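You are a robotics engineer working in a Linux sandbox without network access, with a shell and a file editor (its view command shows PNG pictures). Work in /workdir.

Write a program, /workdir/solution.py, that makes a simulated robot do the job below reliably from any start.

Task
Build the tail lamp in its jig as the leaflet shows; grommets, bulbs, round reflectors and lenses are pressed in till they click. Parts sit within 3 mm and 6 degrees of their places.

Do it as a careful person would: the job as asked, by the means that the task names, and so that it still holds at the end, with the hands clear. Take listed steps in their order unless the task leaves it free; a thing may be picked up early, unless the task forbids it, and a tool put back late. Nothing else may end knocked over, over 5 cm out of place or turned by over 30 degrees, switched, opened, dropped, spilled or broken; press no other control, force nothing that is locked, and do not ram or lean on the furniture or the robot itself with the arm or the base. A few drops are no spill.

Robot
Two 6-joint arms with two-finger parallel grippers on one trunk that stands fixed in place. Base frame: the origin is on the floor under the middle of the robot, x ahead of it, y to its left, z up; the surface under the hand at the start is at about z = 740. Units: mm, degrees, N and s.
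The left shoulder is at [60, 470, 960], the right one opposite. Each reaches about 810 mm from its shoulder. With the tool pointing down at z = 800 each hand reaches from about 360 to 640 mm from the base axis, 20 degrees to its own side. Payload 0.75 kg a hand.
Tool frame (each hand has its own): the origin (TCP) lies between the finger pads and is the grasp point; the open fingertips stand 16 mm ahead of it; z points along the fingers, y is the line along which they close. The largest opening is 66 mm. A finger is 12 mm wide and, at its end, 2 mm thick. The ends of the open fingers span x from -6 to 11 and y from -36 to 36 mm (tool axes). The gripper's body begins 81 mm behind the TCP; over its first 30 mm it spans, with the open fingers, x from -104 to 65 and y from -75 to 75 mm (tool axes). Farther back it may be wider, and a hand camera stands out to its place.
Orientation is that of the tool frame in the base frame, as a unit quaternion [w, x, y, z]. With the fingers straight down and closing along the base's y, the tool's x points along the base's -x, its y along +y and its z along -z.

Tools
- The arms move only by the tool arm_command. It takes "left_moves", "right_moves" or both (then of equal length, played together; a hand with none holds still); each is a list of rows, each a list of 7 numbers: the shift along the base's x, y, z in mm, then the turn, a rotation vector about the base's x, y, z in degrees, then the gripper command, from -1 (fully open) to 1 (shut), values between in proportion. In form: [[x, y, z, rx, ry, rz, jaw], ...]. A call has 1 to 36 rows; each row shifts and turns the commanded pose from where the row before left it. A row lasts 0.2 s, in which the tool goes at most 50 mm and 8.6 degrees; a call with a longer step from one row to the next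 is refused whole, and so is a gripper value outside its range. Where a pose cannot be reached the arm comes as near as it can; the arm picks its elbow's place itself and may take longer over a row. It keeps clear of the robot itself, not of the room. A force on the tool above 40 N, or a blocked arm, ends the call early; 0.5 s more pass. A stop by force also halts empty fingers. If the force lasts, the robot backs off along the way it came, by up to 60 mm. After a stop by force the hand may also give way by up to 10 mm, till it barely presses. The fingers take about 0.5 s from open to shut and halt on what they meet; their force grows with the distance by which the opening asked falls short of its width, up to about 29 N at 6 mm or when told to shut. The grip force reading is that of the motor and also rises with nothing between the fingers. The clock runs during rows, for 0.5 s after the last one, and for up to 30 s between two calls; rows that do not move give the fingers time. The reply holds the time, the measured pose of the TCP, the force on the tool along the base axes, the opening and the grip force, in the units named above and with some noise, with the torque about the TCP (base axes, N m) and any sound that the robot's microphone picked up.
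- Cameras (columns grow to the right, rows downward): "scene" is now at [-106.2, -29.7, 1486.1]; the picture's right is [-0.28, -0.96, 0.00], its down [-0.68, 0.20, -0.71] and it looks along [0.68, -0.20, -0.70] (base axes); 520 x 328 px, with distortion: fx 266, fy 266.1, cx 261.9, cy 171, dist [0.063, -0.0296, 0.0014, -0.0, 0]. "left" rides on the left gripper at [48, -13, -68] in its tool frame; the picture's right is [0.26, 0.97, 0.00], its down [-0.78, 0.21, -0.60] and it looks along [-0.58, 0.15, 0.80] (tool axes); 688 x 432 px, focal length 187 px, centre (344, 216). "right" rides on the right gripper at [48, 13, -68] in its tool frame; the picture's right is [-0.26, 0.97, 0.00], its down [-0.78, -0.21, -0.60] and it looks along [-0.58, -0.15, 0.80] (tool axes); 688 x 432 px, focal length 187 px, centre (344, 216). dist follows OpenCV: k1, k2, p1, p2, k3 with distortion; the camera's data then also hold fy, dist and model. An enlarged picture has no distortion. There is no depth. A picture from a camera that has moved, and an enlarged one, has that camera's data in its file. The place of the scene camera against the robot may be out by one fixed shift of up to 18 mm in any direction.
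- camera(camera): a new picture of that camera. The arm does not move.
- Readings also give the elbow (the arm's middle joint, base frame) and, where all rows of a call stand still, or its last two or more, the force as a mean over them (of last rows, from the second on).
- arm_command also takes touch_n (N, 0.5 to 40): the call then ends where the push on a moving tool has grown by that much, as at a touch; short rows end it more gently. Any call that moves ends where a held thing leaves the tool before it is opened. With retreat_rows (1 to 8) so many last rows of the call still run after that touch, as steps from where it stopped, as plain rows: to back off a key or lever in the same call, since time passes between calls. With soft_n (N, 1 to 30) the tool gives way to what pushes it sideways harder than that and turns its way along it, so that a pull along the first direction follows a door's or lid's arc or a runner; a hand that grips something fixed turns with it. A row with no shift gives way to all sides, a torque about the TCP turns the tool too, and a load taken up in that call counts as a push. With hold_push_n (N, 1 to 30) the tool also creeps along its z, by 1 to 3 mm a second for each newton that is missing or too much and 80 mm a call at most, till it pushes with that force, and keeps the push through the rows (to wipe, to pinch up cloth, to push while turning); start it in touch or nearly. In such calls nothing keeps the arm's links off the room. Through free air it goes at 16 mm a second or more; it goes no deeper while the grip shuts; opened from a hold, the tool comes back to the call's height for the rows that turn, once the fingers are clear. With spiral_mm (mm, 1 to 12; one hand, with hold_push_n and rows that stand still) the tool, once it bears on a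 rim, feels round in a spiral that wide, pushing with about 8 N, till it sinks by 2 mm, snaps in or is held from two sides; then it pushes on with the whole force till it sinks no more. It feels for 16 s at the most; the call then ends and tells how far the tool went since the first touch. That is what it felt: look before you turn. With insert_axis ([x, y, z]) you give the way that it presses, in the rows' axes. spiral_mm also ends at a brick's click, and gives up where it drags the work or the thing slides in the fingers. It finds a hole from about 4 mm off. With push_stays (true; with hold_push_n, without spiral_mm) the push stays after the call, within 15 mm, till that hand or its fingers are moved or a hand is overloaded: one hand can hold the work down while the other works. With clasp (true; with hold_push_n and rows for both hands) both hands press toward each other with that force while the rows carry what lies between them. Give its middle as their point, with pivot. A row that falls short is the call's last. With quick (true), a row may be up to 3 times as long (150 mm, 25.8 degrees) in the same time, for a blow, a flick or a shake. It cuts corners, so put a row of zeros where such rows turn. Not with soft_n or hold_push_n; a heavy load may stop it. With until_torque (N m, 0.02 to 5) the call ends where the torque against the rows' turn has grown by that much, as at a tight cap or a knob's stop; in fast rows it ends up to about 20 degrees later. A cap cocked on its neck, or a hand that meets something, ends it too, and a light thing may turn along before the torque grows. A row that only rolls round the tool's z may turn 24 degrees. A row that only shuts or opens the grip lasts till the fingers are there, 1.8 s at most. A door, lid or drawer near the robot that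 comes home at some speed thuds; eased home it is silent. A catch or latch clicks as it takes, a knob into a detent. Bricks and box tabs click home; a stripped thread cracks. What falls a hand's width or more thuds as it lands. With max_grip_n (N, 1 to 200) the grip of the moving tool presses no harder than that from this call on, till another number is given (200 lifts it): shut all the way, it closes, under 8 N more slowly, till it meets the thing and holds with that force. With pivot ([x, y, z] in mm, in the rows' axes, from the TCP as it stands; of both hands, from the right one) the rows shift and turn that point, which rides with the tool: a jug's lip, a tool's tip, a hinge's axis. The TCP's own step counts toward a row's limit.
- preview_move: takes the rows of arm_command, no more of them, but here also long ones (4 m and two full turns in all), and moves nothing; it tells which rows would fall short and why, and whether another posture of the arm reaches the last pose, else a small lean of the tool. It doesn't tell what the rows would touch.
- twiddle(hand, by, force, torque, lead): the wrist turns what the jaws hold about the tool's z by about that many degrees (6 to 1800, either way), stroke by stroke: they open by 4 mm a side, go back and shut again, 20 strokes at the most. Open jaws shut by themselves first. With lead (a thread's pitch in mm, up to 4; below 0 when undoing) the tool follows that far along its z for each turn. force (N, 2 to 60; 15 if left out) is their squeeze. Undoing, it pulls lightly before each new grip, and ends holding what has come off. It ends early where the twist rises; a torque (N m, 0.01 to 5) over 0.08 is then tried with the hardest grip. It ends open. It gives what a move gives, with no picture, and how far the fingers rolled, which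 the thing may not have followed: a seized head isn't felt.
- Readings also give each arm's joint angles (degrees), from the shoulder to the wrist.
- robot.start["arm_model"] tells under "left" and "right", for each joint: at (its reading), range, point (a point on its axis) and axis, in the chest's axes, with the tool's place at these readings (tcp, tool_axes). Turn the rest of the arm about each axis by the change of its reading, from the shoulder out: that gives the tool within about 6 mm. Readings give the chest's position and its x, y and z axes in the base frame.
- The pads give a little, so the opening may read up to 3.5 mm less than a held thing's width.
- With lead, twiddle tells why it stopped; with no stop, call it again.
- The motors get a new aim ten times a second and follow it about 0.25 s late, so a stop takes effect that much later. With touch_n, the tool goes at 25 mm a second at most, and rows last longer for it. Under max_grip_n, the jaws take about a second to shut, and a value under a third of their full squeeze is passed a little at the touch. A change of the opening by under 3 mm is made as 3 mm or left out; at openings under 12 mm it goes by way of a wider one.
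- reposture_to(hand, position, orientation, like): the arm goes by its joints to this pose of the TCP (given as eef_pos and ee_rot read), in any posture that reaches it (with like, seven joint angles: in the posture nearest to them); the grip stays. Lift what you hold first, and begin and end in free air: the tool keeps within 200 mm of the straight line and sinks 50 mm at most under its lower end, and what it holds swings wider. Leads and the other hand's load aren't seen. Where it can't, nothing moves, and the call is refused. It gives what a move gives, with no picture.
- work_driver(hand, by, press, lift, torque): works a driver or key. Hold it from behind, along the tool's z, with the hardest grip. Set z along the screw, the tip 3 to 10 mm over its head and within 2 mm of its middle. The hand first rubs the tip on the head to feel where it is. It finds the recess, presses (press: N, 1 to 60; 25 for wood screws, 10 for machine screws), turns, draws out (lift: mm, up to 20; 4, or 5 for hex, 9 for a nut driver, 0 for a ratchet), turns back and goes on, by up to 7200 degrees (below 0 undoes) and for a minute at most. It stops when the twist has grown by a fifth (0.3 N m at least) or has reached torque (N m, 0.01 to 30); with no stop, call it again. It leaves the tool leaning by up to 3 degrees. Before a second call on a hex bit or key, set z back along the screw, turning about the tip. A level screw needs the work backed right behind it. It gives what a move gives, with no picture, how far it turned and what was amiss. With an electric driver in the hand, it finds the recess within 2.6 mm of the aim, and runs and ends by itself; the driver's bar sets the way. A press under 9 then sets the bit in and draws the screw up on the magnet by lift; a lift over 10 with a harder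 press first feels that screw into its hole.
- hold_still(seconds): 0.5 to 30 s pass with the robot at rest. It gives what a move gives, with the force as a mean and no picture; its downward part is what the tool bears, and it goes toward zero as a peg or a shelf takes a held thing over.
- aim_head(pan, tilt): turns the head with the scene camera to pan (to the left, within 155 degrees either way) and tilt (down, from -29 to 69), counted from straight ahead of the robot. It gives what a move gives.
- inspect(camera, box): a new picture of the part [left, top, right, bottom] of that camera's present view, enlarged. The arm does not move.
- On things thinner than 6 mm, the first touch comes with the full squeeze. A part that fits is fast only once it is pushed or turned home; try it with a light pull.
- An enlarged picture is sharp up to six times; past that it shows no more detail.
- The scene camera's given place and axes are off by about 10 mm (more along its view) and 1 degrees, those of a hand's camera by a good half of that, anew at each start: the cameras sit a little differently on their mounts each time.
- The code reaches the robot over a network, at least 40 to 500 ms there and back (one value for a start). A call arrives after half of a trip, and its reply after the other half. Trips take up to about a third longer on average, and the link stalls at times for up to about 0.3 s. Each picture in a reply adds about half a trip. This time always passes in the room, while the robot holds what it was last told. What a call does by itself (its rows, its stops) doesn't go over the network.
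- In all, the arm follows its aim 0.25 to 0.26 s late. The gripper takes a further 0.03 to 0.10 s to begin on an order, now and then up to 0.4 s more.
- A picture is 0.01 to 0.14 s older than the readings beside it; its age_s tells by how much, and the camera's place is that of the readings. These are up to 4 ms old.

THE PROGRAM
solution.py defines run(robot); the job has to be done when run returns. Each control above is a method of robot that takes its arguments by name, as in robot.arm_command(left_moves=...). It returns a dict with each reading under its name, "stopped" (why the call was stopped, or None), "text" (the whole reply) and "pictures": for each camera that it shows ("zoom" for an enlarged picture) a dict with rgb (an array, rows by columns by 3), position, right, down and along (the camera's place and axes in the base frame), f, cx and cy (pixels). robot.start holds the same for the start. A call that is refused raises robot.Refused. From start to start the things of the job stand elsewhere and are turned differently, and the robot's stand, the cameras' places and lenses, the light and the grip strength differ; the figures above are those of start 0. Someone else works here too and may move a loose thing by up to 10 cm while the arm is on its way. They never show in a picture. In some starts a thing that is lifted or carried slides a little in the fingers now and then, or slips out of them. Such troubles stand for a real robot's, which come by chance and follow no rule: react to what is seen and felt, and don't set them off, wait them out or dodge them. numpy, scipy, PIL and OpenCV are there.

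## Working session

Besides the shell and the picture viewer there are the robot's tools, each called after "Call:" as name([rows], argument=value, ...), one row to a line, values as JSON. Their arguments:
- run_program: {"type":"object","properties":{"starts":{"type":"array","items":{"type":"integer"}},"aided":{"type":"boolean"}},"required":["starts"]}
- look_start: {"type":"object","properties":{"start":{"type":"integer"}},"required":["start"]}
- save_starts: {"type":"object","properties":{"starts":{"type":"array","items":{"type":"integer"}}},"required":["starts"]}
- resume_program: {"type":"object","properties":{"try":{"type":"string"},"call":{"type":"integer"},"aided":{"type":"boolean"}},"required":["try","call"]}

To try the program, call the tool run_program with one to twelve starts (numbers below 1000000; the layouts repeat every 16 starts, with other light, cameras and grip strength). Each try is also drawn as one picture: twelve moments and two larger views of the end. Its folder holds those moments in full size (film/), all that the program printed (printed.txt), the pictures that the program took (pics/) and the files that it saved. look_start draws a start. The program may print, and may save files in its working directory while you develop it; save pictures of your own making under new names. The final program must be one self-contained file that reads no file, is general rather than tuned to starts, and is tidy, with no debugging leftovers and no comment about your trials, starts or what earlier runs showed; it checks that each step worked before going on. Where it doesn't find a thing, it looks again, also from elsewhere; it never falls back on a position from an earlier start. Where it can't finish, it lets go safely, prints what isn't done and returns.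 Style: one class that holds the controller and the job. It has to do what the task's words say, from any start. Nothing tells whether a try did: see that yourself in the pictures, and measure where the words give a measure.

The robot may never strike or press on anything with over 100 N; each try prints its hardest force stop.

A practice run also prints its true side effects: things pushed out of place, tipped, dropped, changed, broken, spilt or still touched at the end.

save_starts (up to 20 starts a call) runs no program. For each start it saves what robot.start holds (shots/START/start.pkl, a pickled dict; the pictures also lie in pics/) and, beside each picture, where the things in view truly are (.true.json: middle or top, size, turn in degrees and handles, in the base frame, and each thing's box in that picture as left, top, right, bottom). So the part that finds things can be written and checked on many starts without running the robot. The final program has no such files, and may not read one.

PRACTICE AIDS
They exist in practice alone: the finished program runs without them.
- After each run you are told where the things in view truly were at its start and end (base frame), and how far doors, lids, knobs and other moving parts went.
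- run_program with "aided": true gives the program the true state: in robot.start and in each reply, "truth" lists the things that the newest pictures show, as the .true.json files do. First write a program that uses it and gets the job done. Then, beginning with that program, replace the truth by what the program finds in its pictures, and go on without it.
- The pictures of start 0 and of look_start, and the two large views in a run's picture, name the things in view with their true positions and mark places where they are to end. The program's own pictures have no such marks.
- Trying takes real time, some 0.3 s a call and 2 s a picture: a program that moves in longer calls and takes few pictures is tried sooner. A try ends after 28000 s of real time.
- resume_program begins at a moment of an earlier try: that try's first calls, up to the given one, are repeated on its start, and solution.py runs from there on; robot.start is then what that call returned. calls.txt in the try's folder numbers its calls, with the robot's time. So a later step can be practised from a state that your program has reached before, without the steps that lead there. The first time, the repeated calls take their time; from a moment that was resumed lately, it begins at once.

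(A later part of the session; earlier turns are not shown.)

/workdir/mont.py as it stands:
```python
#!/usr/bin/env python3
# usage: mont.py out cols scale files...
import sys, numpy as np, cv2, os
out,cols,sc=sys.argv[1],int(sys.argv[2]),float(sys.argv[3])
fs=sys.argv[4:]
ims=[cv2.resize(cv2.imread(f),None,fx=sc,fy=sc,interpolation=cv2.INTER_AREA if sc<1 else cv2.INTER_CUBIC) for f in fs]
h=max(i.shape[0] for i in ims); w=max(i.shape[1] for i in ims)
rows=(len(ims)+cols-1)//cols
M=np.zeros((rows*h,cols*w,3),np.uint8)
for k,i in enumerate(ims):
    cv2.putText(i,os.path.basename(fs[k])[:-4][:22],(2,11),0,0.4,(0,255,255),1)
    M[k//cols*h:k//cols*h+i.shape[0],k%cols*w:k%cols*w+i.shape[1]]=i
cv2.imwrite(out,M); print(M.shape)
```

```bash
cd /workdir && cat src/e_move.py src/f_plan.py; cat dev/harness.py dev/full.py mk.sh dev/lg.py dev/calls.py
```

```text
    # ------------------------------------------------------------ moving

    def tool(self, arm):
        return self.world(arm.tool)

    def pinch(self, arm):
        return apply(self.tool(arm), PINCH)

    def opening(self, arm):
        return self.reply[arm.hand + '_opening']

    def joints_for(self, arm, T):
        """The joint readings at which the tool truly is at T."""
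        joints = inverse(arm.hand, inv(arm.links.parent.T) @ T @ inv(arm.tool.T))
        return joints - self.error_terms(joints - arm.links.errors[:6]) @ arm.links.errors

    def command(self, arm, aims, rest=0, **options):
        """Sends an arm through joint aims, one row each where that is slow enough; tells whether it got through."""
        rows, jaw = [], float(np.clip(1 - arm.jaw / 33, -1, 1))
        for joints in aims:
            T = forward(arm.hand, joints)
            step = np.r_[T[:3, 3] - arm.aim[:3, 3], rotvec(T @ inv(arm.aim))]
            parts = int(max(norm(step[:3]) / 48, norm(step[3:]) / 8.4)) + 1
            rows += [[*(step / parts).tolist(), jaw]] * parts
            arm.aim = T
        rows += [[0, 0, 0, 0, 0, 0, jaw]] * rest
        for first in range(0, len(rows), 36):
            self.reply = self.robot.arm_command(**{arm.hand + '_moves': rows[first:first + 36]}, **options)
            self.follow(arm, self.reading(arm.hand))
            self.clicked |= any(sound in str(self.reply.get('heard')) for sound in ('click', 'snap'))
            if self.reply['stopped']:
                arm.aim = self.reading(arm.hand)
                return False
            if any('out of reach' in key for key in self.reply):
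                arm.astray = True
                raise Setback(f'the {arm.hand} hand fell short of its place')
        return True

    def balance(self, joints):
        """The aim under which the joints stay at these readings."""
        return joints - DROOP - self.error_terms(joints)[:, 6:] @ SAG

    def trace(self, arm, path, rest=1):
        """Moves the tool through true poses, aiming each joint ahead by what its friction will hold back."""
        route = np.array([arm.links.joints] + [self.joints_for(arm, T) for T in path])
        ahead = (4 * np.diff(route, axis=0)).clip(-FRICTION, FRICTION)
        if not self.command(arm, [self.balance(q) + lead for q, lead in zip(route[1:], ahead)], rest):
            raise Setback(f'the {arm.hand} arm was stopped: {self.reply["stopped"]}')
        return arm.links.joints - route[-1]

    def glide(self, arm, T, speed=10, rest=1):
        """A straight move at `speed` mm a row."""
        start = self.tool(arm)
        step = gap(start, T)
        rows = int(max(norm(step[:3]) / speed, norm(step[3:]) / 6)) + 1
        return self.trace(arm, [nudge(start, step * (k + 1) / rows) for k in range(rows)], rest)

    def settle(self, arm, T, within, tries, point=PINCH, weights=(1, 1, 0.5)):
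        """Moves through free air to T and corrects until a point of the tool is that near; gives what is left."""
        for _ in range(tries):
            trust = 0.3 if norm(gap(self.tool(arm), T)[:3]) < 12 else 0.15
            self.glide(arm, T)
            arm.aim = nudge(arm.aim, trust * gap(T, self.tool(arm)).clip(-4, 4))
            miss = apply(self.tool(arm), point) - apply(T, point)
            if norm(miss * weights) < within:
                break
        return miss

    def grip(self, arm, opening, force=200):
        arm.jaw = min(opening, 66)
        if not self.command(arm, [], 3, max_grip_n=force):
            self.command(arm, [], 3)

    def travel(self, arm, goal, opening=None):
        """Goes up, across and down to a pose, high enough for the hand and its load to clear everything."""
        for other in self.arms.values():
            if other is not arm and not other.parked:
                self.park(other)
        arm.parked = False
        self.cross(arm, goal, opening)

    def park(self, arm):
        self.cross(arm, pose(PARK[arm.hand]) @ turn(y=180))
        if arm.astray:  # a move that fell short has shifted the robot's aim
            arm.aim, arm.astray = forward(arm.hand, self.balance(arm.links.joints)), False
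        arm.parked = True

    def cross(self, arm, goal, opening=None):
        start, relief = self.tool(arm), cv2.dilate(self.relief(arm.held)[0], np.ones((41, 41), 'u1'))
        first, last = inverse(arm.hand, start), inverse(arm.hand, goal)
        way = gap(start, goal)
        rows = int(max(norm(way[:3]) / 34, norm(way[3:]) / 7, abs(last - first).max() / 9)) + 1
        path = [forward(arm.hand, q) for q in np.linspace(first, last, 2 * rows + 1)]
        path = [shift(*-leeway(T, self.wall).clip(-99, 0)) @ T for T in path]
        points = np.vstack([*hand_points(self.opening(arm)), hand_points(opening or self.opening(arm))[0]]
                           + ([apply(arm.held.T, arm.held.model.points)] if arm.held else []))
        cruise = max(T[2, 3] + (sample(relief.T, P[:, :2] - GRID) - P[:, 2]).max() + 17
                     for T in path for P in [apply(T, points)])
        path = [shift(z=max(min(cruise, BENCH + 230) - T[2, 3], 0)) @ T for T in path[::2]]
        rise, fall = path[0][2, 3] - start[2, 3], path[-1][2, 3] - goal[2, 3]
        path = path[:1] * (2 if rise > 5 else 0) + path[1:] + path[-1:] * int(fall > 10)
        arm.jaw = opening or arm.jaw
        self.trace(arm, path + [shift(z=z) @ goal for z in np.linspace(fall, 0, int(np.ceil(fall / 20)) + 1)[1:]])

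    def push(self, arm, T, force, rows=3):
        """Pushes with about that force (a vector) while the tool, in touch, is kept at T."""
        joints = self.joints_for(arm, T)
        load = torques(arm.hand, joints, force) / STIFFNESS
        slip = (4 * (self.joints_for(arm, pose(2 * unit(force)) @ T) - arm.links.joints)).clip(-FRICTION, FRICTION)
        start, end = inverse(arm.hand, arm.aim), self.balance(joints) + load + slip
        end[1:3] = min(end[1], 68), max(end[2], 25)
        return self.command(arm, np.linspace(start, end, rows + 1)[1:], 1)

    def ease(self, arm):
        """Takes the push off, so that nothing springs when the fingers open."""
        self.command(arm, [self.balance(arm.links.joints)], 1)

    # ------------------------------------------------------------ planning

    def relief(self, *but):
        """Height maps of all that stands on the bench, each grown by one of the margins."""
        height = np.full(GRID_SIZE, BENCH, 'f4')
        quads = np.concatenate([np.zeros((0, 4, 3))] + [
            apply(W, solid.quads[solid.normals @ W[2, :3] > 0.15])
            for thing in self.known(*but) for W in [self.world(thing)] for solid in thing.model.shape])
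        corners, tops = ((quads[..., 1::-1] - GRID[::-1]) * 8).round().astype('i4'), quads[..., 2].max(1)
        for k in np.argsort(tops):
            cv2.fillConvexPoly(height, corners[k], tops[k], shift=3)
        height = np.maximum(height, BENCH + self.clutter)
        return [cv2.dilate(height, disc(margin)) + margin for margin in MARGINS]

    @staticmethod
    def crowding(relief, tools, opening):
        """How near to things the hand comes at each of these poses: 0 when clear, infinite when it touches."""
        cost = np.zeros(len(tools))
        fingers, body = hand_points(opening)
        for points, levels in ((fingers, zip(relief, (0, 0, 0, 0), (np.inf, 2, 0.7, 0.2))),
                               (body, zip(relief[-1:] * 3, (0, 6, 15), (np.inf, 1, 0.3)))):
            P = points @ tools[:, :3, :3].transpose(0, 2, 1) + tools[:, None, :3, 3]
            for height, room, price in levels:
                cost[(P[..., 2] - sample(height.T, P[..., :2] - GRID) < room).any(1)] += price
        return cost

    def pose_costs(self, relief, tools, opening, touch=np.inf):
        """For each hand, what it costs to come down on each of these tool poses."""
        slant, roll = 180 - lean(tools), np.degrees(np.arcsin(abs(tools[:, 2, 1]).clip(0, 1)))
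        costs, fair = np.full((2, len(tools)), np.inf), np.flatnonzero((slant < 62) & (roll < 27))
        if len(fair):
            low, high = tools[fair], shift(z=30) @ tools[fair]
            costs[:, fair] = ([np.maximum(strain(hand, low, self.wall), strain(hand, high, self.wall)) for hand in HANDS]
                              + (slant[fair] / 45) ** 4 + (roll[fair] / 20) ** 2)
        fair = np.flatnonzero(np.isfinite(costs).any(0))
        costs[:, fair] += self.crowding(relief, tools[fair], min(opening, 66)).clip(0, touch)
        return costs

    def place_costs(self, relief, name, W, fitting=False):
        """For each hand and each grasp that differs by more than a likeness, the cost of having a part at W."""
        G = self.grasps[name]
        costs = self.pose_costs(relief, W @ G, HANDLING[name].width + (6 if fitting else 9))
        if fitting:
            tilt = np.degrees(np.arctan2(-G[:, 2, 0], -G[:, 2, 2]))
            costs = costs + ((tilt - (15 if 'bulb' in name else 5)) / 35) ** 2
        return costs.reshape(2, KINDS[name].symmetry or 36, -1)

    def resting_places(self, relief, part):
        """Poses on free, flat spots where a part can be put down in order to take it anew."""
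        model, height = part.model, relief[0]
        flat = (cv2.dilate(height, disc(1)) - cv2.erode(height, disc(1)) < 1) & (height < BENCH + 11) & (self.bench > 0)
        room = cv2.distanceTransform(flat.astype('u1'), cv2.DIST_L2, 3)[::5, ::5]
        free = room > norm(model.points[:, :2], axis=1).max() + 8
        spots, room, places = np.argwhere(free) * 5 + GRID, room[free], []
        if not len(spots):
            return places
        reach = np.array([norm(spots - SHOULDER[hand][:2], axis=1) for hand in HANDS])
        far = norm(spots - self.middle(part)[:2], axis=1)
        wishes = [reach.max(0)] + [abs(reach[k] - ideal) + 0.3 * far for k in (0, 1) for ideal in (380, 480)]
        tilts = HANDLING[part.name].stops
        for k in {np.argmin(wish - 2 * room.clip(0, 70)) for wish in wishes}:
            for tilt in tilts:
                for yaw in range(0, 360 if tilt else 360 // (model.symmetry or 360), 30):
                    R = turn(z=yaw) @ turn(x=tilt) @ pose(-model.centre)
                    floor = height[tuple(spots[k] - GRID)]
                    places.append(shift(*spots[k], floor - apply(R, model.points)[:, 2].min()) @ R)
        return places

    def plan(self, part, seats):
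        """The first leg of the cheapest way to a seat: the arm, the grasp, and where to put the part down, if at all."""
        relief, name = self.relief(part), part.name
        take = self.place_costs(relief, name, self.world(part))
        fits = np.array([self.place_costs(relief, name, self.world(seat), True).min(1) for seat in seats])
        fits -= 1.1 * fits.min((1, 2), keepdims=True).clip(0, 20)  # the easy seats are kept for the awkward parts
        onward, places = [fits.min(0)], [None]
        if (take.min(1) + onward[0]).min() > take.min() + REGRASP:
            places += self.resting_places(relief, part)
        if len(places) > 1:
            stops = np.array([self.place_costs(relief, name, W).min(1) for W in places[1:]])
            rest = onward[0]
            for _ in range(3):
                through = stops + REGRASP + (stops + rest).min((1, 2), keepdims=True)
                rest = np.minimum(rest, through.min(0))
            onward += list(through)
        total = np.array(onward) + take.min(1)
        place, hand, grasp = np.unravel_index(total.argmin(), total.shape)
        return Record(cost=total.min(), part=part, seat=seats[fits[:, hand, grasp].argmin()], stop=places[place],
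                      arm=self.arms[HANDS[hand]],
                      grasp=self.grasps[name][take[hand, :, grasp].argmin() * total.shape[2] + grasp])

    def release_pose(self, arm, places):
        """The one of these places at which the hand best puts its part, and the likeness of the part for it."""
        options, relief = likenesses(arm.held.model), self.relief(arm.held)
        tools = (shift(z=1.5) @ np.array(places)[:, None] @ options @ inv(arm.held.T)).reshape(-1, 4, 4)
        costs = self.pose_costs(relief, tools, HANDLING[arm.held.name].width + 6, 6)[HANDS.index(arm.hand)]
        if np.isinf(costs.min()):
            raise Setback(f'the {arm.held.name} lies awkwardly in the fingers')
        place, like = divmod(costs.argmin(), len(options))
        return places[place], options[like]

    def stretch(self, W):
        """For poses W of the jig: how far the arms that have the parts on their side must stretch and tilt to fit them."""
        total = 0
        for seat in self.seats:
            side = sum(self.middle(part)[1] for part in self.known() if part.name == seat.name)
            away = (W @ seat.T)[:, :2, 3] - SHOULDER['left' if side > 0 else 'right'][:2]
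            long = KINDS[seat.name].radius > 40
            setback = np.arange(-130, 131, 10)[:, None]
            span = norm(away - setback[..., None] * (W[:, :2, 0] if long else unit(away)), axis=2)
            cost = ((span - 540).clip(0) / 35) ** 3 + (setback / 100) ** 2
            total += cost.min(0) * (4 if seat.parent is self.jig else 1)
        return total

    def plan_slide(self):
        """Where to slide the jig so that both arms reach it well, and by which grasp; None if it may stay."""
        start, relief = self.world(self.jig), self.relief(self.jig)
        room = cv2.distanceTransform(((relief[0] < BENCH + 3) & (self.bench > 0)).astype('u1'), cv2.DIST_L2, 3).T
        low, high = self.jig.model.points.min(0), self.jig.model.points.max(0)
        sole = np.mgrid[low[0]:high[0]:24j, low[1]:high[1]:14j, :1].reshape(3, -1).T

        def moved(x, y, yaw):
            return shift(x, y) @ start @ turn(z=yaw)

        def clearance(step):
            return sample(room, apply(moved(*step), sole)[:, :2] - GRID).min()

        steps = np.mgrid[-160:21:10, -100:151:10, -28:29:4].reshape(3, -1).T
        gains = (self.stretch(start[None]) - self.stretch(np.array([moved(*step) for step in steps]))
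                 - norm(steps / (50, 50, 10), axis=1))
        least = min(clearance((0, 0, 0)) - 1, 12)
        best = next((k for k in np.argsort(-gains)[:(gains > SLIDE).sum()]
                     if all(clearance(share * steps[k]) > least for share in (1, 0.75, 0.5, 0.25))), None)
        if best is None:
            return None
        goal = moved(*steps[best])
        G = np.array([shift(x, y) @ grasp for x, y, _ in JIG_HOLDS for grasp in self.grasps['jig']])
        costs = (self.pose_costs(relief, start @ G, 66) + self.pose_costs(relief, goal @ G, 66)
                 + abs(G[:, 1, 3]) / 30 * (1 + abs(gap(start, goal)[[0, 5]]) @ (0.05, 0.2)))
        hand, grasp = np.unravel_index(costs.argmin(), costs.shape)
        return Record(arm=self.arms[HANDS[hand]], grasp=G[grasp], goal=goal, cost=costs.min(),
                      width=JIG_HOLDS[grasp * len(JIG_HOLDS) // len(G)][2])



# ======================= dev harness
import pickle, time, sys, traceback, os, glob
np.set_printoptions(precision=1, suppress=True, linewidth=200)
NAMES = {'lamp jig': 'jig', 'lamp housing': 'housing', 'reflector bowl': 'bowl', 'steel collar': 'collar', 'round reflector': 'reflector', 'rubber grommet': 'grommet'}
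LOG = open('dbg.txt', 'w')
def say(*a): print(*a, file=LOG, flush=True)
class Recorder:
    def __init__(s, robot): s.r = robot; s.start = robot.start; s.n = 0; s.truth = robot.start.get('truth'); s.f = open('log.pkl', 'wb'); s.put('start', {}, robot.start); s.clock = robot.start.get('clock', 0)
    def put(s, name, k, a):
        a = dict(a); a['pictures'] = {k: dict(p, rgb=None) for k, p in (a.get('pictures') or {}).items()}; pickle.dump((name, k, a), s.f); s.f.flush()
    def __getattr__(s, name):
        def call(**k):
            a = getattr(s.r, name)(**k); s.n += 1; s.put(name, k, a); s.truth = a.get('truth') or s.truth; s.clock = a.get('clock', s.clock)
            if a.get('stopped') or a.get('heard') not in (None, 'snap'): say('!!', s.n, a.get('stopped'), a.get('heard'))
            return a
        return call
def overlay(view, items, name, crop=True):
    img = (255 * (view.rgb / 255) ** .75).astype('u1')
    for (shape, T, blk), col in zip(items, [(255, 0, 0), (0, 255, 0), (0, 255, 255)]):
        P, _, _ = outline(view, shape, T, blk, step=4); uv = (project(view, apply(T, P)) + .5).astype(int); img[uv[:, 1], uv[:, 0]] = col
    os.makedirs('o', exist_ok=True); cv2.putText(img, name, (4, 14), 0, .5, (255, 255, 0), 1); cv2.imwrite('o/' + name.split()[0] + '.jpg', img[:, :, ::-1], [1, 93])
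class Dev(LampBuilder):
    def sighting(self, view, frame, model, around):
        T, H = self.relative(view.camera, frame); fit = super().sighting(view, frame, model, around); n = getattr(frame, 'name', 'fingers')
        if view.size[0] < 1000:
            say('  see', self.robot.n, n, 'sc %.2f' % fit.score, 'innov', gap(T, fit.T), 'sd', np.sqrt(np.diag(H @ self.covariance @ H.T)))
            overlay(view, [(model.shape, T, around(T)), (model.shape, fit.T, around(fit.T))], '%04d_%s%s %.2f' % (self.robot.n, n.replace(' ', ''), 'W' * os.path.exists('o/%04d_%s.jpg' % (self.robot.n, n.replace(' ', ''))), fit.score))
        return fit
    def recognise(self, view, thing, pixel):
        fit = super().recognise(view, thing, pixel)
        if view.camera is not self.head:
            T = self.relative(view.camera, thing)[0]; say('  rec', self.robot.n, thing.name, 'sc %.2f m %.2f' % (fit.score, fit.merit), 'lean %.0f' % lean(fit.world), 'moved', apply(fit.world, thing.model.centre) - self.middle(thing))
            overlay(view, [(thing.model.shape, T, []), (thing.model.shape, fit.T, [])], '%04d_R%s %.2f' % (self.robot.n, thing.name.replace(' ', ''), fit.score))
        return fit
    def take_stock(self, view):
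        super().take_stock(view); eye = inv(self.world(self.head)); img = view.rgb.copy()
        B = [(x.model.shape, eye @ self.world(x)) for x in self.known()]
        for k, (m, T) in enumerate(B):
            P, _, _ = outline(view, m, T, B[:k] + B[k + 1:], step=1.5); uv = (project(view, apply(T, P)) + .5).astype(int); img[uv[:, 1], uv[:, 0]] = [(0, 255, 0), (0, 255, 255), (255, 0, 255), (255, 255, 0)][k % 4]
        os.makedirs('o', exist_ok=True); cv2.imwrite('o/%04d_survey.jpg' % self.robot.n, img[:, :, ::-1], [1, 93]); say('survey', self.robot.n, 'missing', [x.name for x in self.things if not x.found])
    def advance(self, seats):
        self.save(); super().advance(seats)
    def plan(self, part, seats):
        p = self.last = super().plan(part, seats); return p
    def examine(self, arm, part, azimuth):
        say('EXAM', part.name, self.middle(part).round(), 'lean %.0f cost %.1f' % (lean(self.world(part)), self.last.cost), arm.hand); super().examine(arm, part, azimuth); say('  ', self.err(part))
    def take(self, arm, part, grasp):
        p = self.last; T = self.world(part) @ grasp
        say('TAKE', part.name, arm.hand, 'cost %.1f gtilt %.0f slant %.0f' % (p.cost, np.degrees(np.arctan2(-grasp[2, 0], -grasp[2, 2])), 180 - lean(T)), 'seat', p.seat.T[:2, 3], 'stop', None if p.stop is None else (p.stop[:3, 3].round(), round(lean(p.stop))))
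        super().take(arm, part, grasp)
    def grip(self, arm, opening, force=200):
        super().grip(arm, opening, force)
        if opening == 0: say('  grip', self.robot.n, self.opening(arm), self.reply[arm.hand + '_gripper_force'])
    def fit(self, arm, seat):
        self.cur = arm.held, seat; t = self.robot.clock; self.tries = 0
        try: super().fit(arm, seat); say('DONE', seat.name, 'tries', self.tries, 'C' * self.clicked, 't=%.0f' % self.robot.clock, self.offset(seat.part, seat)[0], self.err(seat.part))
        finally: self.cur = None
    def press(self, arm, part, seat):
        d, a = self.offset(part, seat); say('PRESS', self.robot.n, d, '%.1f' % a); self.cur = None; super().press(arm, part, seat)
    def push(self, arm, T, force, rows=3):
        cur = getattr(self, 'cur', None)
        if cur and force[2] == -3: self.tries += 1; say('  hover', self.robot.n, self.offset(*cur)[0])
        r = super().push(arm, T, force, rows); d, a = self.offset(*cur) if cur else (self.pinch(arm), 0)
        say('  F%.0f' % norm(force), self.robot.n, d, '%.1f' % a, np.round(self.reply[arm.hand + '_ft_force']), self.opening(arm), 'C' * self.clicked); return r
    def settle(self, arm, T, *a, **k):
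        n = self.robot.n; m = super().settle(arm, T, *a, **k); say('  set', self.robot.n, self.robot.n - n, m); return m
    def sight(self, arm, seat=None):
        T = arm.held.T; super().sight(arm, seat); say('  inhand', self.robot.n, gap(T @ shift(z=HANDLING[arm.held.name].low), arm.held.T @ shift(z=HANDLING[arm.held.name].low)))
    def clear_hands(self):
        say('SETBACK', self.robot.n, sys.exc_info()[1]); super().clear_hands()
    def err(self, thing):
        c = [t for t in self.robot.truth or [] if NAMES.get(t['name'], t['name']) == thing.name]
        if not c: return '?'
        t = min(c, key=lambda t: norm(self.middle(thing) - t['centre'])); W = self.world(thing)
        return 'e%s %stilt %.0f/%s' % (self.middle(thing) - t['centre'], 'yaw %.0f/%.0f ' % (bearing(W[:, 0]) % 180, t.get('yaw') % 180) if thing.model.symmetry else '', lean(W), t.get('tilt'))
    def save(self):
        d = dict(self.__dict__); d.pop('robot'); d.pop('grasps'); d.pop('last', 0); d['reply'] = {k: x for k, x in self.reply.items() if k != 'pictures'}
        os.makedirs('st', exist_ok=True); pickle.dump(d, open('st/%d.pkl' % self.robot.n, 'wb')); say('STATE', self.robot.n, 't=%.0f' % self.robot.clock)
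    @classmethod
    def load(cls, r, name, n):
        b = cls.__new__(cls); b.__dict__.update(pickle.load(open(f'/workdir/runs/{name}/st/{n}.pkl', 'rb'))); b.robot = r; r.n = n
        b.grasps = {name: grasps(name) for name in HANDLING}
        for t in b.things: t.model = KINDS[t.name]
        return b
    def state(self, arm, tag=''):
        h = arm.hand; say(' ', tag, self.robot.n, 'pinch', self.pinch(arm), 'F', self.reply[h + '_ft_force'], 'open', self.opening(arm), self.reply[h + '_gripper_force'])
    def snap(self, arm, point, radius=45):
        whole = dict(f=266, cx=262, cy=171); c = apply(inv(self.world(self.head)), point); u = np.array([262, 171]) + 266 * c[:2] / c[2]
        self.robot.inspect(camera='scene', box=np.r_[u - (70, 44), u + (70, 44)].round().astype(int).tolist())
def run(robot):
    r = Recorder(robot)
    try: main(r)
    except Exception: traceback.print_exc(file=sys.stdout); traceback.print_exc(file=LOG)
def main(r):
    b=Dev(r); b.build(); b.save(); b.snap(None,b.middle(b.housing)); import resource; u=resource.getrusage(0); say('END cpu %.0f rss %d'%(u.ru_utime,u.ru_maxrss/1e3))
#!/bin/bash
cd /workdir; if [ -n "$1" ]; then cat src/*.py dev/harness.py "$@" > solution.py; else cat src/*.py > solution.py; fi; python3 -m py_compile solution.py; wc -l solution.py
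# lg.py RUN START [from to] [v]: compact log
import sys,re
a=sys.argv; lo,hi=(int(a[3]),int(a[4])) if len(a)>4 else (0,1e9); v='v' in a[3:]; n=0; out=''
for l in open(f'/workdir/runs/{a[1]}_start{a[2]}/dbg.txt'):
    l=re.sub(r' sd \[.*','',l.strip()); l=re.sub(r' +',' ',l).replace('[ ','[').replace(' ]',']'); l=re.sub(r'(\d)\.([ \]])',r'\1\2',l).replace('-0 ','0 ').replace('-0]','0]').replace('innov ','').replace('array','')
    m=re.match(r'(see|set|inhand|rec|grip|hover|F\d+|SETBACK|STATE|survey|PRESS|!!) (\d+)',l); n=int(m.group(2)) if m else n
    if not lo<=n<=hi or l=='?' or (l.startswith(('see','set','inhand')) and not v): continue
    if l.startswith('STATE'): out+='\n@%d'%n; continue
    if re.match(r'F\d',l):
        m=re.match(r'(F\d+) \d+ (\[.*?\]) (\S+) (\[.*?\]) (\S+) ?(C?)',l); l=m.group(1)+m.group(2)+(m.group(3)+m.group(4)+m.group(5) if v else '')+m.group(6)
    out+=('\n' if re.match('TAKE|SETBACK|PRESS|hover|!!|END|Trace|File',l) else ' ')+l[:170]
print(out)
exec(open('dev/base.py').read())
np.set_printoptions(precision=1)
L=readlog(f'{sys.argv[1]}_start{sys.argv[2]}')
for i in range(int(sys.argv[3]),int(sys.argv[4])+1):
    n,k,a=L[i]
    if n!='arm_command': print(i,n); continue
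    h='left' if 'left_moves' in k else 'right'; R=np.array(k[h+'_moves'])
    print(i,h[0],'t%.1f'%a['clock'],len(R),R[:,:3].sum(0),'jaw %.0f'%((1-R[-1,6])*33),k.get('max_grip_n',''),'->',np.array(a[h+'_eef_pos']),'F',np.round(a[h+'_ft_force']),'op',a[h+'_opening'],a[h+'_gripper_force'],a['stopped'] or '',a.get('heard',''))
    if len(sys.argv)>5: print(R[:,:6].cumsum(0).round().astype(int).tolist(),a[h+'_joint angles'])
```

```bash
cd /workdir && python3 dev/lg.py 023 6 | sed -E 's/\[-?[0-9.]+ -?[0-9.]+ (-?[0-9.]+)\]( F|C| DONE|$)/:\1\2/g' | cut -c1-420 | head -60
```

```text
 survey 11 missing [] grip 44 52.0 30.6 F16:759.3 F16:759.8 F17:760.4 F17:760.3 F17:760.6 F17:760.5 F17:760.7 F16:760.9 F16:760.9 F16:761.2 F16:761.3 F16:761.4 F17:761.6 F17:761.5 F17:762.1 F17:762 F17:762.4 F17:762.5
@66 EXAM housing [526 264 764] lean 1 cost 0.0 left e[-5.2 -5.9 -0.7] yaw 89/90 tilt 0/0
TAKE housing left cost 0.9 gtilt 7 slant 7 seat [0 0] stop None grip 75 55.6 30.2
hover 83 :12.8 F3:5.6 F5:1.2 F8:1.1 F10:1.1 DONE housing tries 1 t=183 [0.1 0.3 0.2] e[-4.5 -2.8 0.3] yaw 85/85 tilt 0/0
@94 EXAM grommet [494 -292 757] lean 1 cost inf right rec 97 grommet sc 0.77 m 1.08 lean 0 moved :-0.1
TAKE grommet right cost -0.1 gtilt 7 slant 7 seat [0 48] stop None grip 105 18.4 14.8
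hover 112 :11.6 F3:5.1 F5:2.4 F8:1.7
PRESS 121 [0 -0.1 1.3] 0.1 F4:783.8 F10:783.8 F16:783.6 F22:783.3C DONE grommet tries 1 C t=244 [0 0 0] ?
@132 EXAM grommet [370 -270 757] lean 0 cost inf right rec 134 grommet sc 0.73 m 1.09 lean 1 moved :0
TAKE grommet right cost -0.1 gtilt 7 slant 7 seat [92 48] stop None grip 142 18.4 14.1
hover 149 :9.9 F3:2.8 F5:0.2 F8:-0.7
SETBACK 158 the grommet is not home survey 168 missing []
@168 EXAM grommet [326 281 757] lean 0 cost inf left rec 170 grommet sc 0.27 m 0.06 lean 179 moved [5.9 8.8 0.2] rec 172 grommet sc 0.31 m 0.16 lean 180 moved :0.1
SETBACK 172 the grommet is not where it was seen survey 182 missing ['grommet']
@182 EXAM grommet [251 -343 749] lean 180 cost inf right rec 184 grommet sc 0.60 m 0.65 lean 180 moved :-0.7
SETBACK 184 there is no way to bring the grommet to its seat survey 194 missing []
@194 EXAM grommet [333 356 757] lean 180 cost inf left rec 196 grommet sc 0.30 m 0.20 lean 180 moved [-1.4 3.9 0] rec 198 grommet sc 0.32 m 0.28 lean 179 moved :0.1
SETBACK 198 the grommet is not where it was seen survey 208 missing ['grommet']
@208 EXAM grommet [251 -343 748] lean 180 cost inf right rec 210 grommet sc 0.60 m 0.67 lean 180 moved :0.5
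SETBACK 210 there is no way to bring the grommet to its seat survey 220 missing ['grommet']
@220 EXAM grommet [251 -344 748] lean 180 cost inf right rec 222 grommet sc 0.59 m 0.63 lean 179 moved :0.6
SETBACK 222 there is no way to bring the grommet to its seat survey 232 missing ['grommet']
@232 EXAM grommet [251 -343 748] lean 179 cost inf right rec 234 grommet sc 0.57 m 0.61 lean 180 moved :0.5
SETBACK 234 there is no way to bring the grommet to its seat survey 244 missing ['grommet']
@244 EXAM grommet [251 -344 747] lean 180 cost inf right rec 246 grommet sc 0.58 m 0.64 lean 180 moved :0.6
SETBACK 246 there is no way to bring the grommet to its seat survey 256 missing ['grommet']
@256 EXAM grommet [251 -344 748] lean 180 cost inf right rec 258 grommet sc 0.60 m 0.67 lean 179 moved :0.6
SETBACK 258 there is no way to bring the grommet to its seat survey 268 missing ['grommet']
@268 EXAM grommet [251 -343 748] lean 179 cost inf right rec 270 grommet sc 0.59 m 0.64 lean 179 moved :0.2
SETBACK 270 there is no way to bring the grommet to its seat survey 280 missing ['grommet']
@280 EXAM grommet [251 -343 748] lean 179 cost inf right rec 282 grommet sc 0.59 m 0.64 lean 180 moved :0.5
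SETBACK 282 there is no way to bring the grommet to its seat survey 292 missing ['grommet']
@292 EXAM grommet [251 -343 748] lean 180 cost inf right rec 294 grommet sc 0.60 m 0.67 lean 179 moved :0.4
SETBACK 294 there is no way to bring the grommet to its seat survey 304 missing ['grommet']
@304 EXAM grommet [251 -343 748] lean 179 cost inf right rec 306 grommet sc 0.60 m 0.67 lean 179 moved :0.4
SETBACK 306 there is no way to bring the grommet to its seat survey 316 missing ['grommet']
@316 EXAM grommet [251 -343 748] lean 179 cost inf right rec 318 grommet sc 0.60 m 0.66 lean 180 moved :0.3
SETBACK 318 there is no way to bring the grommet to its seat survey 328 missing ['grommet']
@328 EXAM grommet [251 -343 748] lean 180 cost inf right rec 330 grommet sc 0.57 m 0.63 lean 179 moved :0.5
SETBACK 330 there is no way to bring the grommet to its seat survey 340 missing ['grommet']
@340 EXAM grommet [251 -343 748] lean 179 cost inf right rec 342 grommet sc 0.59 m 0.65 lean 180 moved :0.3
SETBACK 342 there is no way to bring the grommet to its seat
@344
END cpu 294 rss 305
```

```bash
cd /workdir && python3 dev/lg.py 023 7 | sed -E 's/\[-?[0-9.]+ -?[0-9.]+ (-?[0-9.]+)\]( F|C| DONE|$)/:\1\2/g' | cut -c1-420 | head -70
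```

```text
 survey 11 missing [] grip 43 51.8 32.7 F16:756.2 F17:756.9 F17:756.6 F16:756.9 F17:756.9 F15:756.9 F16:756.8 F16:756.8 F17:757.2 F16:757.2 F16:757.6 F15:757.5 F16:757.5 F16:757.7 F16:757.6 F16:757.4
@63 EXAM housing [539 277 763] lean 0 cost 0.0 left e[-1.1 -0.5 -0.4] yaw 94/94 tilt 0/0
TAKE housing left cost 0.2 gtilt -7 slant 7 seat [0 0] stop None grip 73 55.4 32.8
hover 85 :13.8 F3:6.7 F5:5.4 F8:4.2 F10:3.8 DONE housing tries 1 t=200 [0.3 -0.3 0.4] e[-1.8 -0.7 0.3] yaw 169/169 tilt 0/0
@96 EXAM grommet [439 -281 757] lean 0 cost -0.1 right rec 99 grommet sc 0.81 m 1.19 lean 0 moved :0
TAKE grommet right cost -0.1 gtilt 7 slant 7 seat [-92 48] stop None grip 107 17.9 13.6
hover 115 :11.9 F3:3.8 F5:1.6 F8:1.6
PRESS 124 [0.1 0.1 1.5] 0.1 F4:784.3 F10:784 F16:783.5 F22:783C DONE grommet tries 1 C t=266 [0 0 0] ?
@133 EXAM grommet [458 -235 757] lean 0 cost -0.1 right rec 135 grommet sc 0.78 m 1.18 lean 1 moved :0
TAKE grommet right cost -0.1 gtilt 7 slant 8 seat [0 48] stop None grip 142 18.2 15.6
hover 150 :9.6 F3:2.4 F5:-0.8 F8:-1.7
SETBACK 159 the grommet is not home survey 169 missing []
@169 EXAM grommet [347 -366 757] lean 1 cost -0.1 right rec 171 grommet sc 0.81 m 1.21 lean 0 moved :-0.1
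TAKE grommet right cost -0.1 gtilt 7 slant 7 seat [0 48] stop None grip 177 18.2 15.4
hover 187 :15.9 F3:15.7 F5:15.6 F8:15.4
hover 194 :14.6 F3:13.8 F5:13.6 F8:13.5
hover 203 :16.6 F3:12.4 F5:13.1 F8:12.8
hover 210 :12.3 F3:11.4 F5:11.3 F8:10.9
hover 219 :9.6
!! 220 stopped in row 4 (right hand): the force on the tool passed its limit at 41 N (the readings are from after the stop); the commanded pose is now the measured one No F3:9.8C F5:10.1C F8:10C DONE grommet tries 5 C t=410 [0 0 0] ?
@225 EXAM grommet [420 -57 755] lean 0 cost inf right rec 227 grommet sc 0.25 m 0.38 lean 1 moved [-10.5 2.5 3.4] rec 229 grommet sc 0.43 m 0.59 lean 2 moved :3.5
TAKE grommet right cost 1.7 gtilt 7 slant 6 seat [92 48] stop None
SETBACK 238 the fingers did not get round the grommet survey 248 missing []
@248 EXAM grommet [410 -57 768] lean 1 cost 0.8 right rec 250 grommet sc 0.00 m 0.31 lean 68 moved [3.4 5.2 -8.1] rec 252 grommet sc 0.23 m 0.37 lean 2 moved :5.4
SETBACK 252 the grommet is not where it was seen survey 262 missing []
@262 EXAM grommet [430 -66 758] lean 1 cost inf right rec 264 grommet sc 0.25 m 0.14 lean 91 moved [-4.3 3.1 3.1] rec 266 grommet sc 0.17 m 0.16 lean 91 moved :18.5
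SETBACK 266 the grommet is not where it was seen survey 276 missing []
@276 EXAM grommet [350 346 757] lean 1 cost -0.1 left rec 278 grommet sc 0.27 m 0.28 lean 91 moved [10.5 12.1 3] rec 280 grommet sc 0.31 m 0.24 lean 180 moved :0
SETBACK 280 the grommet is not where it was seen survey 290 missing []
@290 EXAM grommet [631 594 750] lean 53 cost 7.7 left
!! 291 stopped in row 14 (left hand): the force on the tool passed its limit at 54 N (the readings are from after the stop); the commanded pose is now the measured one No
SETBACK 291 the left arm was stopped: stopped in row 14 (left hand): the force on the tool passed its limit at 54 N (the readings are from after the stop); the commanded  survey 301 missing ['grommet']
@301 survey 309 missing ['grommet'] rec 318 grommet sc 0.20 m -0.22 lean 69 moved [126.6 -826.2 0.1] rec 318 grommet sc 0.46 m -0.09 lean 80 moved [102 -870.6 0.7] rec 321 grommet sc 0.54 m 0.16 lean 55 moved [142.1 -842.2 -0.1] rec 321 grommet sc 0.30 m -0.26 lean 62 moved [135.8 -813.6 -0.3] rec 321 grommet sc 0.12 m 0.02 lean 1 moved [151.6 -850.6 -2.1] rec 333 grommet sc 0.34 m -0.02 lean 62 moved [132.3 -845.4 -
SETBACK 356 the grommet is not where it was seen survey 366 missing ['grommet']
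@366 survey 374 missing ['grommet'] rec 383 grommet sc 0.22 m -0.32 lean 49 moved [410.7 -583.7 -6.8] rec 383 grommet sc 0.44 m -0.18 lean 84 moved [390.2 -626.7 -6] rec 386 grommet sc 0.49 m -0.02 lean 65 moved [430.3 -602.6 -7] rec 386 grommet sc 0.81 m -0.07 lean 142 moved [408 -565.6 -4.7] rec 398 grommet sc 0.33 m -0.05 lean 62 moved [408.9 -599.3 -7.1] rec 398 grommet sc 0.19 m -0.29 lean 83 moved [406.7 -549.8
SETBACK 433 the grommet is not where it was seen survey 443 missing ['grommet']
@443 survey 451 missing ['grommet'] rec 460 grommet sc 0.15 m -0.28 lean 66 moved [124.1 -714.1 -0.9] rec 460 grommet sc 0.46 m -0.06 lean 82 moved [95.4 -758.6 0] rec 463 grommet sc 0.48 m 0.02 lean 68 moved [134.1 -721.6 -0.7] rec 463 grommet sc 0.74 m -0.11 lean 144 moved [126.3 -696.7 1.3] rec 475 grommet sc 0.33 m -0.03 lean 63 moved [127.3 -731.7 -1.1] rec 475 grommet sc 0.20 m -0.31 lean 97 moved [122.7 -679.7
SETBACK 498 the grommet is not where it was seen survey 508 missing ['grommet']
@508 survey 516 missing ['grommet'] rec 525 grommet sc 0.19 m -0.24 lean 68 moved [407.7 -583.1 -6.7] rec 525 grommet sc 0.44 m -0.17 lean 83 moved [387.3 -627.2 -6] rec 528 grommet sc 0.58 m 0.17 lean 57 moved [423 -598.2 -6.8] rec 528 grommet sc 0.82 m -0.08 lean 143 moved [407.7 -564.2 -4.6] rec 540 grommet sc 0.32 m -0.05 lean 62 moved [412.6 -601.8 -7] rec 540 grommet sc 0.21 m -0.28 lean 60 moved [411.8 -547.2 
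SETBACK 555 the grommet is not where it was seen survey 565 missing ['grommet']
@565 survey 573 missing ['grommet'] rec 582 grommet sc 0.22 m -0.31 lean 71 moved [320.8 -120.4 2.3] rec 582 grommet sc 0.21 m -0.26 lean 61 moved [331.3 -120.2 1.8] rec 582 grommet sc 0.45 m -0.06 lean 83 moved [299.2 -165.4 2.8] rec 585 grommet sc 0.61 m 0.04 lean 52 moved [335 -131.3 2.1] rec 585 grommet sc 0.44 m -0.22 lean 1 moved [331.4 -104 0] rec 597 grommet sc 0.34 m -0.02 lean 63 moved [332.6 -139.8 1.7] re
SETBACK 612 the grommet is not where it was seen survey 622 missing ['grommet']
@622 survey 630 missing ['grommet'] rec 639 grommet sc 0.16 m -0.26 lean 69 moved [325.6 -119.4 2.2] rec 639 grommet sc 0.51 m -0.12 lean 81 moved [307.7 -160.6 2.8] rec 642 grommet sc 0.39 m -0.04 lean 68 moved [343.7 -135.9 2.2] rec 642 grommet sc 0.36 m -0.26 lean 65 moved [332.3 -104.3 1.9] rec 654 grommet sc 0.33 m -0.03 lean 62 moved [329.3 -137.3 1.8] rec 654 grommet sc 0.20 m -0.28 lean 61 moved [328.6 -82.8 
SETBACK 677 the grommet is not where it was seen survey 687 missing ['grommet']
@687 survey 695 missing ['grommet'] rec 704 grommet sc 0.21 m -0.30 lean 70 moved [402.3 -584 -6.6] rec 704 grommet sc 0.49 m -0.16 lean 81 moved [388 -625.1 -6] rec 707 grommet sc 0.49 m 0.00 lean 60 moved [417.7 -595.1 -6.9] rec 707 grommet sc 0.71 m -0.18 lean 144 moved [411.5 -569.2 -4.7] rec 719 grommet sc 0.34 m -0.02 lean 62 moved [411.7 -601.7 -7] rec 719 grommet sc 0.20 m -0.35 lean 59 moved [402.8 -555.4 -6
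SETBACK 734 the grommet is not where it was seen survey 744 missing ['grommet']
@744 survey 752 missing ['grommet'] rec 761 grommet sc 0.20 m -0.31 lean 60 moved [327.1 -117.5 -0.3] rec 761 grommet sc 0.46 m -0.19 lean 81 moved [305.8 -162.5 0.6] rec 764 grommet sc 0.50 m 0.03 lean 65 moved [337.7 -128 -0.3] rec 764 grommet sc 0.83 m -0.08 lean 143 moved [326.8 -102.5 2] rec 776 grommet sc 0.49 m -0.00 lean 118 moved [324.1 -133.7 2.6] rec 776 grommet sc 0.22 m -0.26 lean 96 moved [321.2 -86.1 1
SETBACK 791 the grommet is not where it was seen survey 801 missing ['grommet']
@801 survey 809 missing ['grommet'] rec 818 grommet sc 0.15 m -0.30 lean 64 moved [330.3 -122.9 -0.4] rec 818 grommet sc 0.46 m -0.12 lean 83 moved [303.4 -165.9 0.6] rec 821 grommet sc 0.22 m 0.11 lean 60 moved [342.9 -136.5 -0.3] rec 821 grommet sc 0.82 m -0.03 lean 143 moved [326.1 -105.9 2] rec 833 grommet sc 0.51 m 0.02 lean 118 moved [326.6 -137.7 2.6] rec 833 grommet sc 0.21 m -0.27 lean 97 moved [326.7 -87.9 
SETBACK 868 the grommet is not where it was seen
@870
END cpu 542 rss 304
```

```bash
cd /workdir && python3 dev/lg.py 023 6 140 159 v | cut -c1-900; python3 dev/lg.py 023 7 140 160 v | cut -c1-900; ls runs/023_start6/o | grep -E '^01(4|5)'; ls runs/023_start7/o | grep -E '^01(4|5)'; ./mont.py /tmp/m.png 2 1 runs/023_start6/o/0158_grommet.jpg runs/023_start7/o/0159_grommet.jpg runs/023_start6/o/0121_grommet.jpg runs/023_start7/o/0124_grommet.jpg
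```

```text
 set 141 3 [1 0.8 0.3] grip 142 18.4 14.1 see 145 grommet sc 0.44 [2.5 0.9 0 1.8 -3.4 -2.2] see 145 grommet sc 0.52 [6.7 -1.2 -4.5 2.8 -10.9 -5.1] see 145 housing sc 0.69 [-0.6 -0.5 -0.1 -0.3 -0.1 0] see 145 housing sc 0.68 [-0.6 -0.5 0 -0.3 -0.1 0] inhand 145 [4.4 -1.3 -4 1.9 -10.6 0] set 146 1 [0.4 0.1 -2.1] see 147 grommet sc 0.50 [0.5 0.4 -0.6 2 -1.3 -2.2] see 147 grommet sc 0.53 [1.2 1.5 0.5 4.9 -4.2 -3.9] see 147 housing sc 0.64 [-0.2 0 -0.2 0 0 0] see 147 housing sc 0.66 [-0.2 0 -0.8 0.5 0 0] inhand 147 [0.2 0 -0.4 1.2 -0.6 0] set 149 2 [0.2 0 -0.1]
hover 149 [0.2 0 9.9] F3[-0.7 -0.4 2.8]0.2[0 -1 2]18.4 F5[-0.6 -0.3 0.2]0.3[-4 -1 6]18.4 F8[-2 1.1 -0.7]0.1[-2 0 8]21.2 see 154 grommet sc 0.46 [-2.4 0.2 2.2 -0.5 8.2 -1.1] see 154 grommet sc 0.75 [-5.8 3.2 8.3 1.2 15.3 3.5] see 154 housing sc 0.68 [-0.3 0.2 0.3 -0.5 0 -0.3] see 154 housing sc 0.68 [-0.1 -0.1 0.2 -0.1 0.1 -0.2] inhand 154 [-2.7 2.5 6.4 1.2 14.9 0.4] see 158 housing sc 0.69 [0.1 -0.1 -0.1 -0.1 0.1 0] see 158 grommet sc 0.29 [-0.2 -0.1 3.6 4.2 3.1 -0.8] see 158 grommet sc 0.24 [-3.8 -0.3 -9.6 27.1 2.6 -1.4]
SETBACK 158 the grommet is not home
 set 141 2 [0 -0.1 -1.4] grip 142 18.2 15.6 see 145 grommet sc 0.37 [2.4 2 0.2 0.2 -0.8 -1.5] see 145 grommet sc 0.48 [4.4 9.4 -6.4 8.6 -0.2 -5.1] see 145 housing sc 0.75 [0.1 0.3 -0.3 0.1 0.1 -0.1] see 145 housing sc 0.75 [0.2 0.3 -0.2 -0.2 -0.1 0.1] inhand 145 [3.9 6.7 -5.1 8 -0.6 0.1] set 146 1 [0.5 0.6 1.9] see 147 grommet sc 0.47 [0.9 0.9 -1.6 -0.1 -1.8 5.2] see 147 grommet sc 0.46 [0.2 0.4 -0.8 0 -0.1 -2] see 147 housing sc 0.69 [-0.5 -0.2 -0.1 -0.1 0 -0.2] see 147 housing sc 0.69 [-0.3 -0.1 -0.1 -0.1 -0.2 0] inhand 147 [0.2 0.2 -0.4 -0.2 -1 -0.1] set 150 3 [0.2 -0.7 -0.4]
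hover 150 [0.2 -0.7 9.6] F3[-1.1 -2.6 2.4]0.5[0 0 2]18.2 F5[-1 -1.9 -0.8]0.6[-4 -5 4]18.2 F8[0.2 0.2 -1.7]0.2[2 3 10]18.2 see 155 grommet sc 0.54 [0.2 0.3 -1.3 -3.7 1.6 2.6] see 155 grommet sc 0.55 [-0.1 0.5 -1.5 -3.2 2.7 -0.5] see 155 housing sc 0.70 [-0.2 -0.2 -0.4 0.1 0.2 -0.1] see 155 housing sc 0.71 [-0.1 -0.2 -0.4 0 0 0] inhand 155 [0.1 -0.1 0.6 -2.6 0.7 -0.1] see 159 housing sc 0.77 [0 0 -0.1 0.1 0.2 -0.1] see 159 grommet sc 0.23 [0.2 -0.4 4.4 2.5 0.4 0.1] see 159 grommet sc 0.25 [-0.1 3.9 9.9 8.9 3.7 -5.3]
SETBACK 159 the grommet is not home
0145_grommet.jpg
0145_grommetW.jpg
0145_housing.jpg
0145_housingW.jpg
0147_grommet.jpg
0147_grommetW.jpg
0147_housing.jpg
0147_housingW.jpg
0154_grommet.jpg
0154_grommetW.jpg
0154_housing.jpg
0154_housingW.jpg
0158_grommet.jpg
0158_grommetW.jpg
0158_housing.jpg
0145_grommet.jpg
0145_grommetW.jpg
0145_housing.jpg
0145_housingW.jpg
0147_grommet.jpg
0147_grommetW.jpg
0147_housing.jpg
0147_housingW.jpg
0155_grommet.jpg
0155_grommetW.jpg
0155_housing.jpg
0155_housingW.jpg
0159_grommet.jpg
0159_grommetW.jpg
0159_housing.jpg
(864, 1376, 3)
```

View /tmp/m.png

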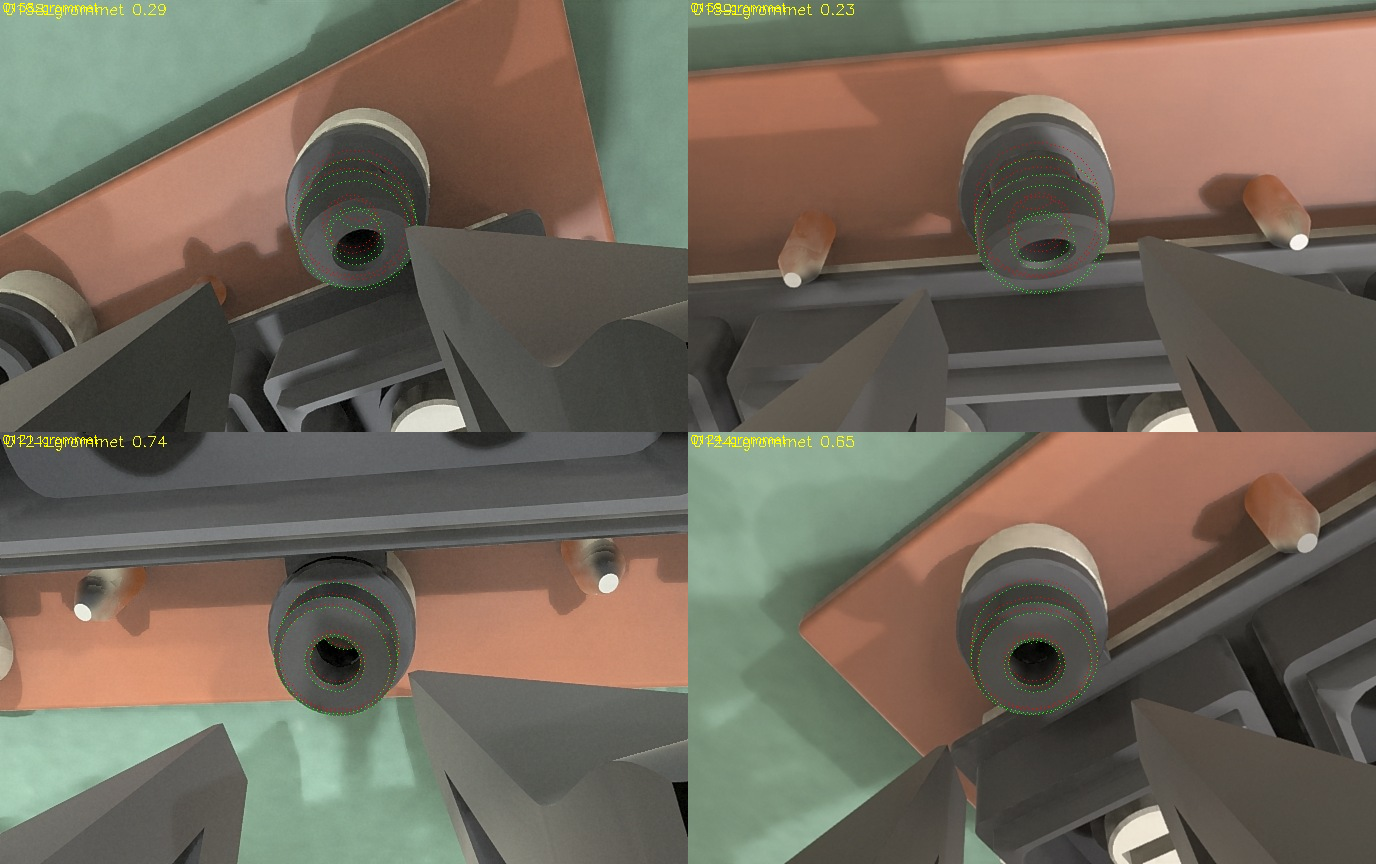

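```bash
cd /workdir && ls runs/023_start6/o | grep -E '^01(0|1)' | tr '\n' ' '; ./mont.py /tmp/m.png 2 1 runs/023_start6/o/0145_grommet.jpg runs/023_start6/o/0145_grommetW.jpg runs/023_start7/o/0145_grommet.jpg runs/023_start7/o/0145_grommetW.jpg
```

```text
0108_grommet.jpg 0108_grommetW.jpg 0108_housing.jpg 0108_housingW.jpg 0111_grommet.jpg 0111_grommetW.jpg 0111_housing.jpg 0111_housingW.jpg 0117_grommet.jpg 0117_grommetW.jpg 0117_housing.jpg 0117_housingW.jpg (864, 1376, 3)
```

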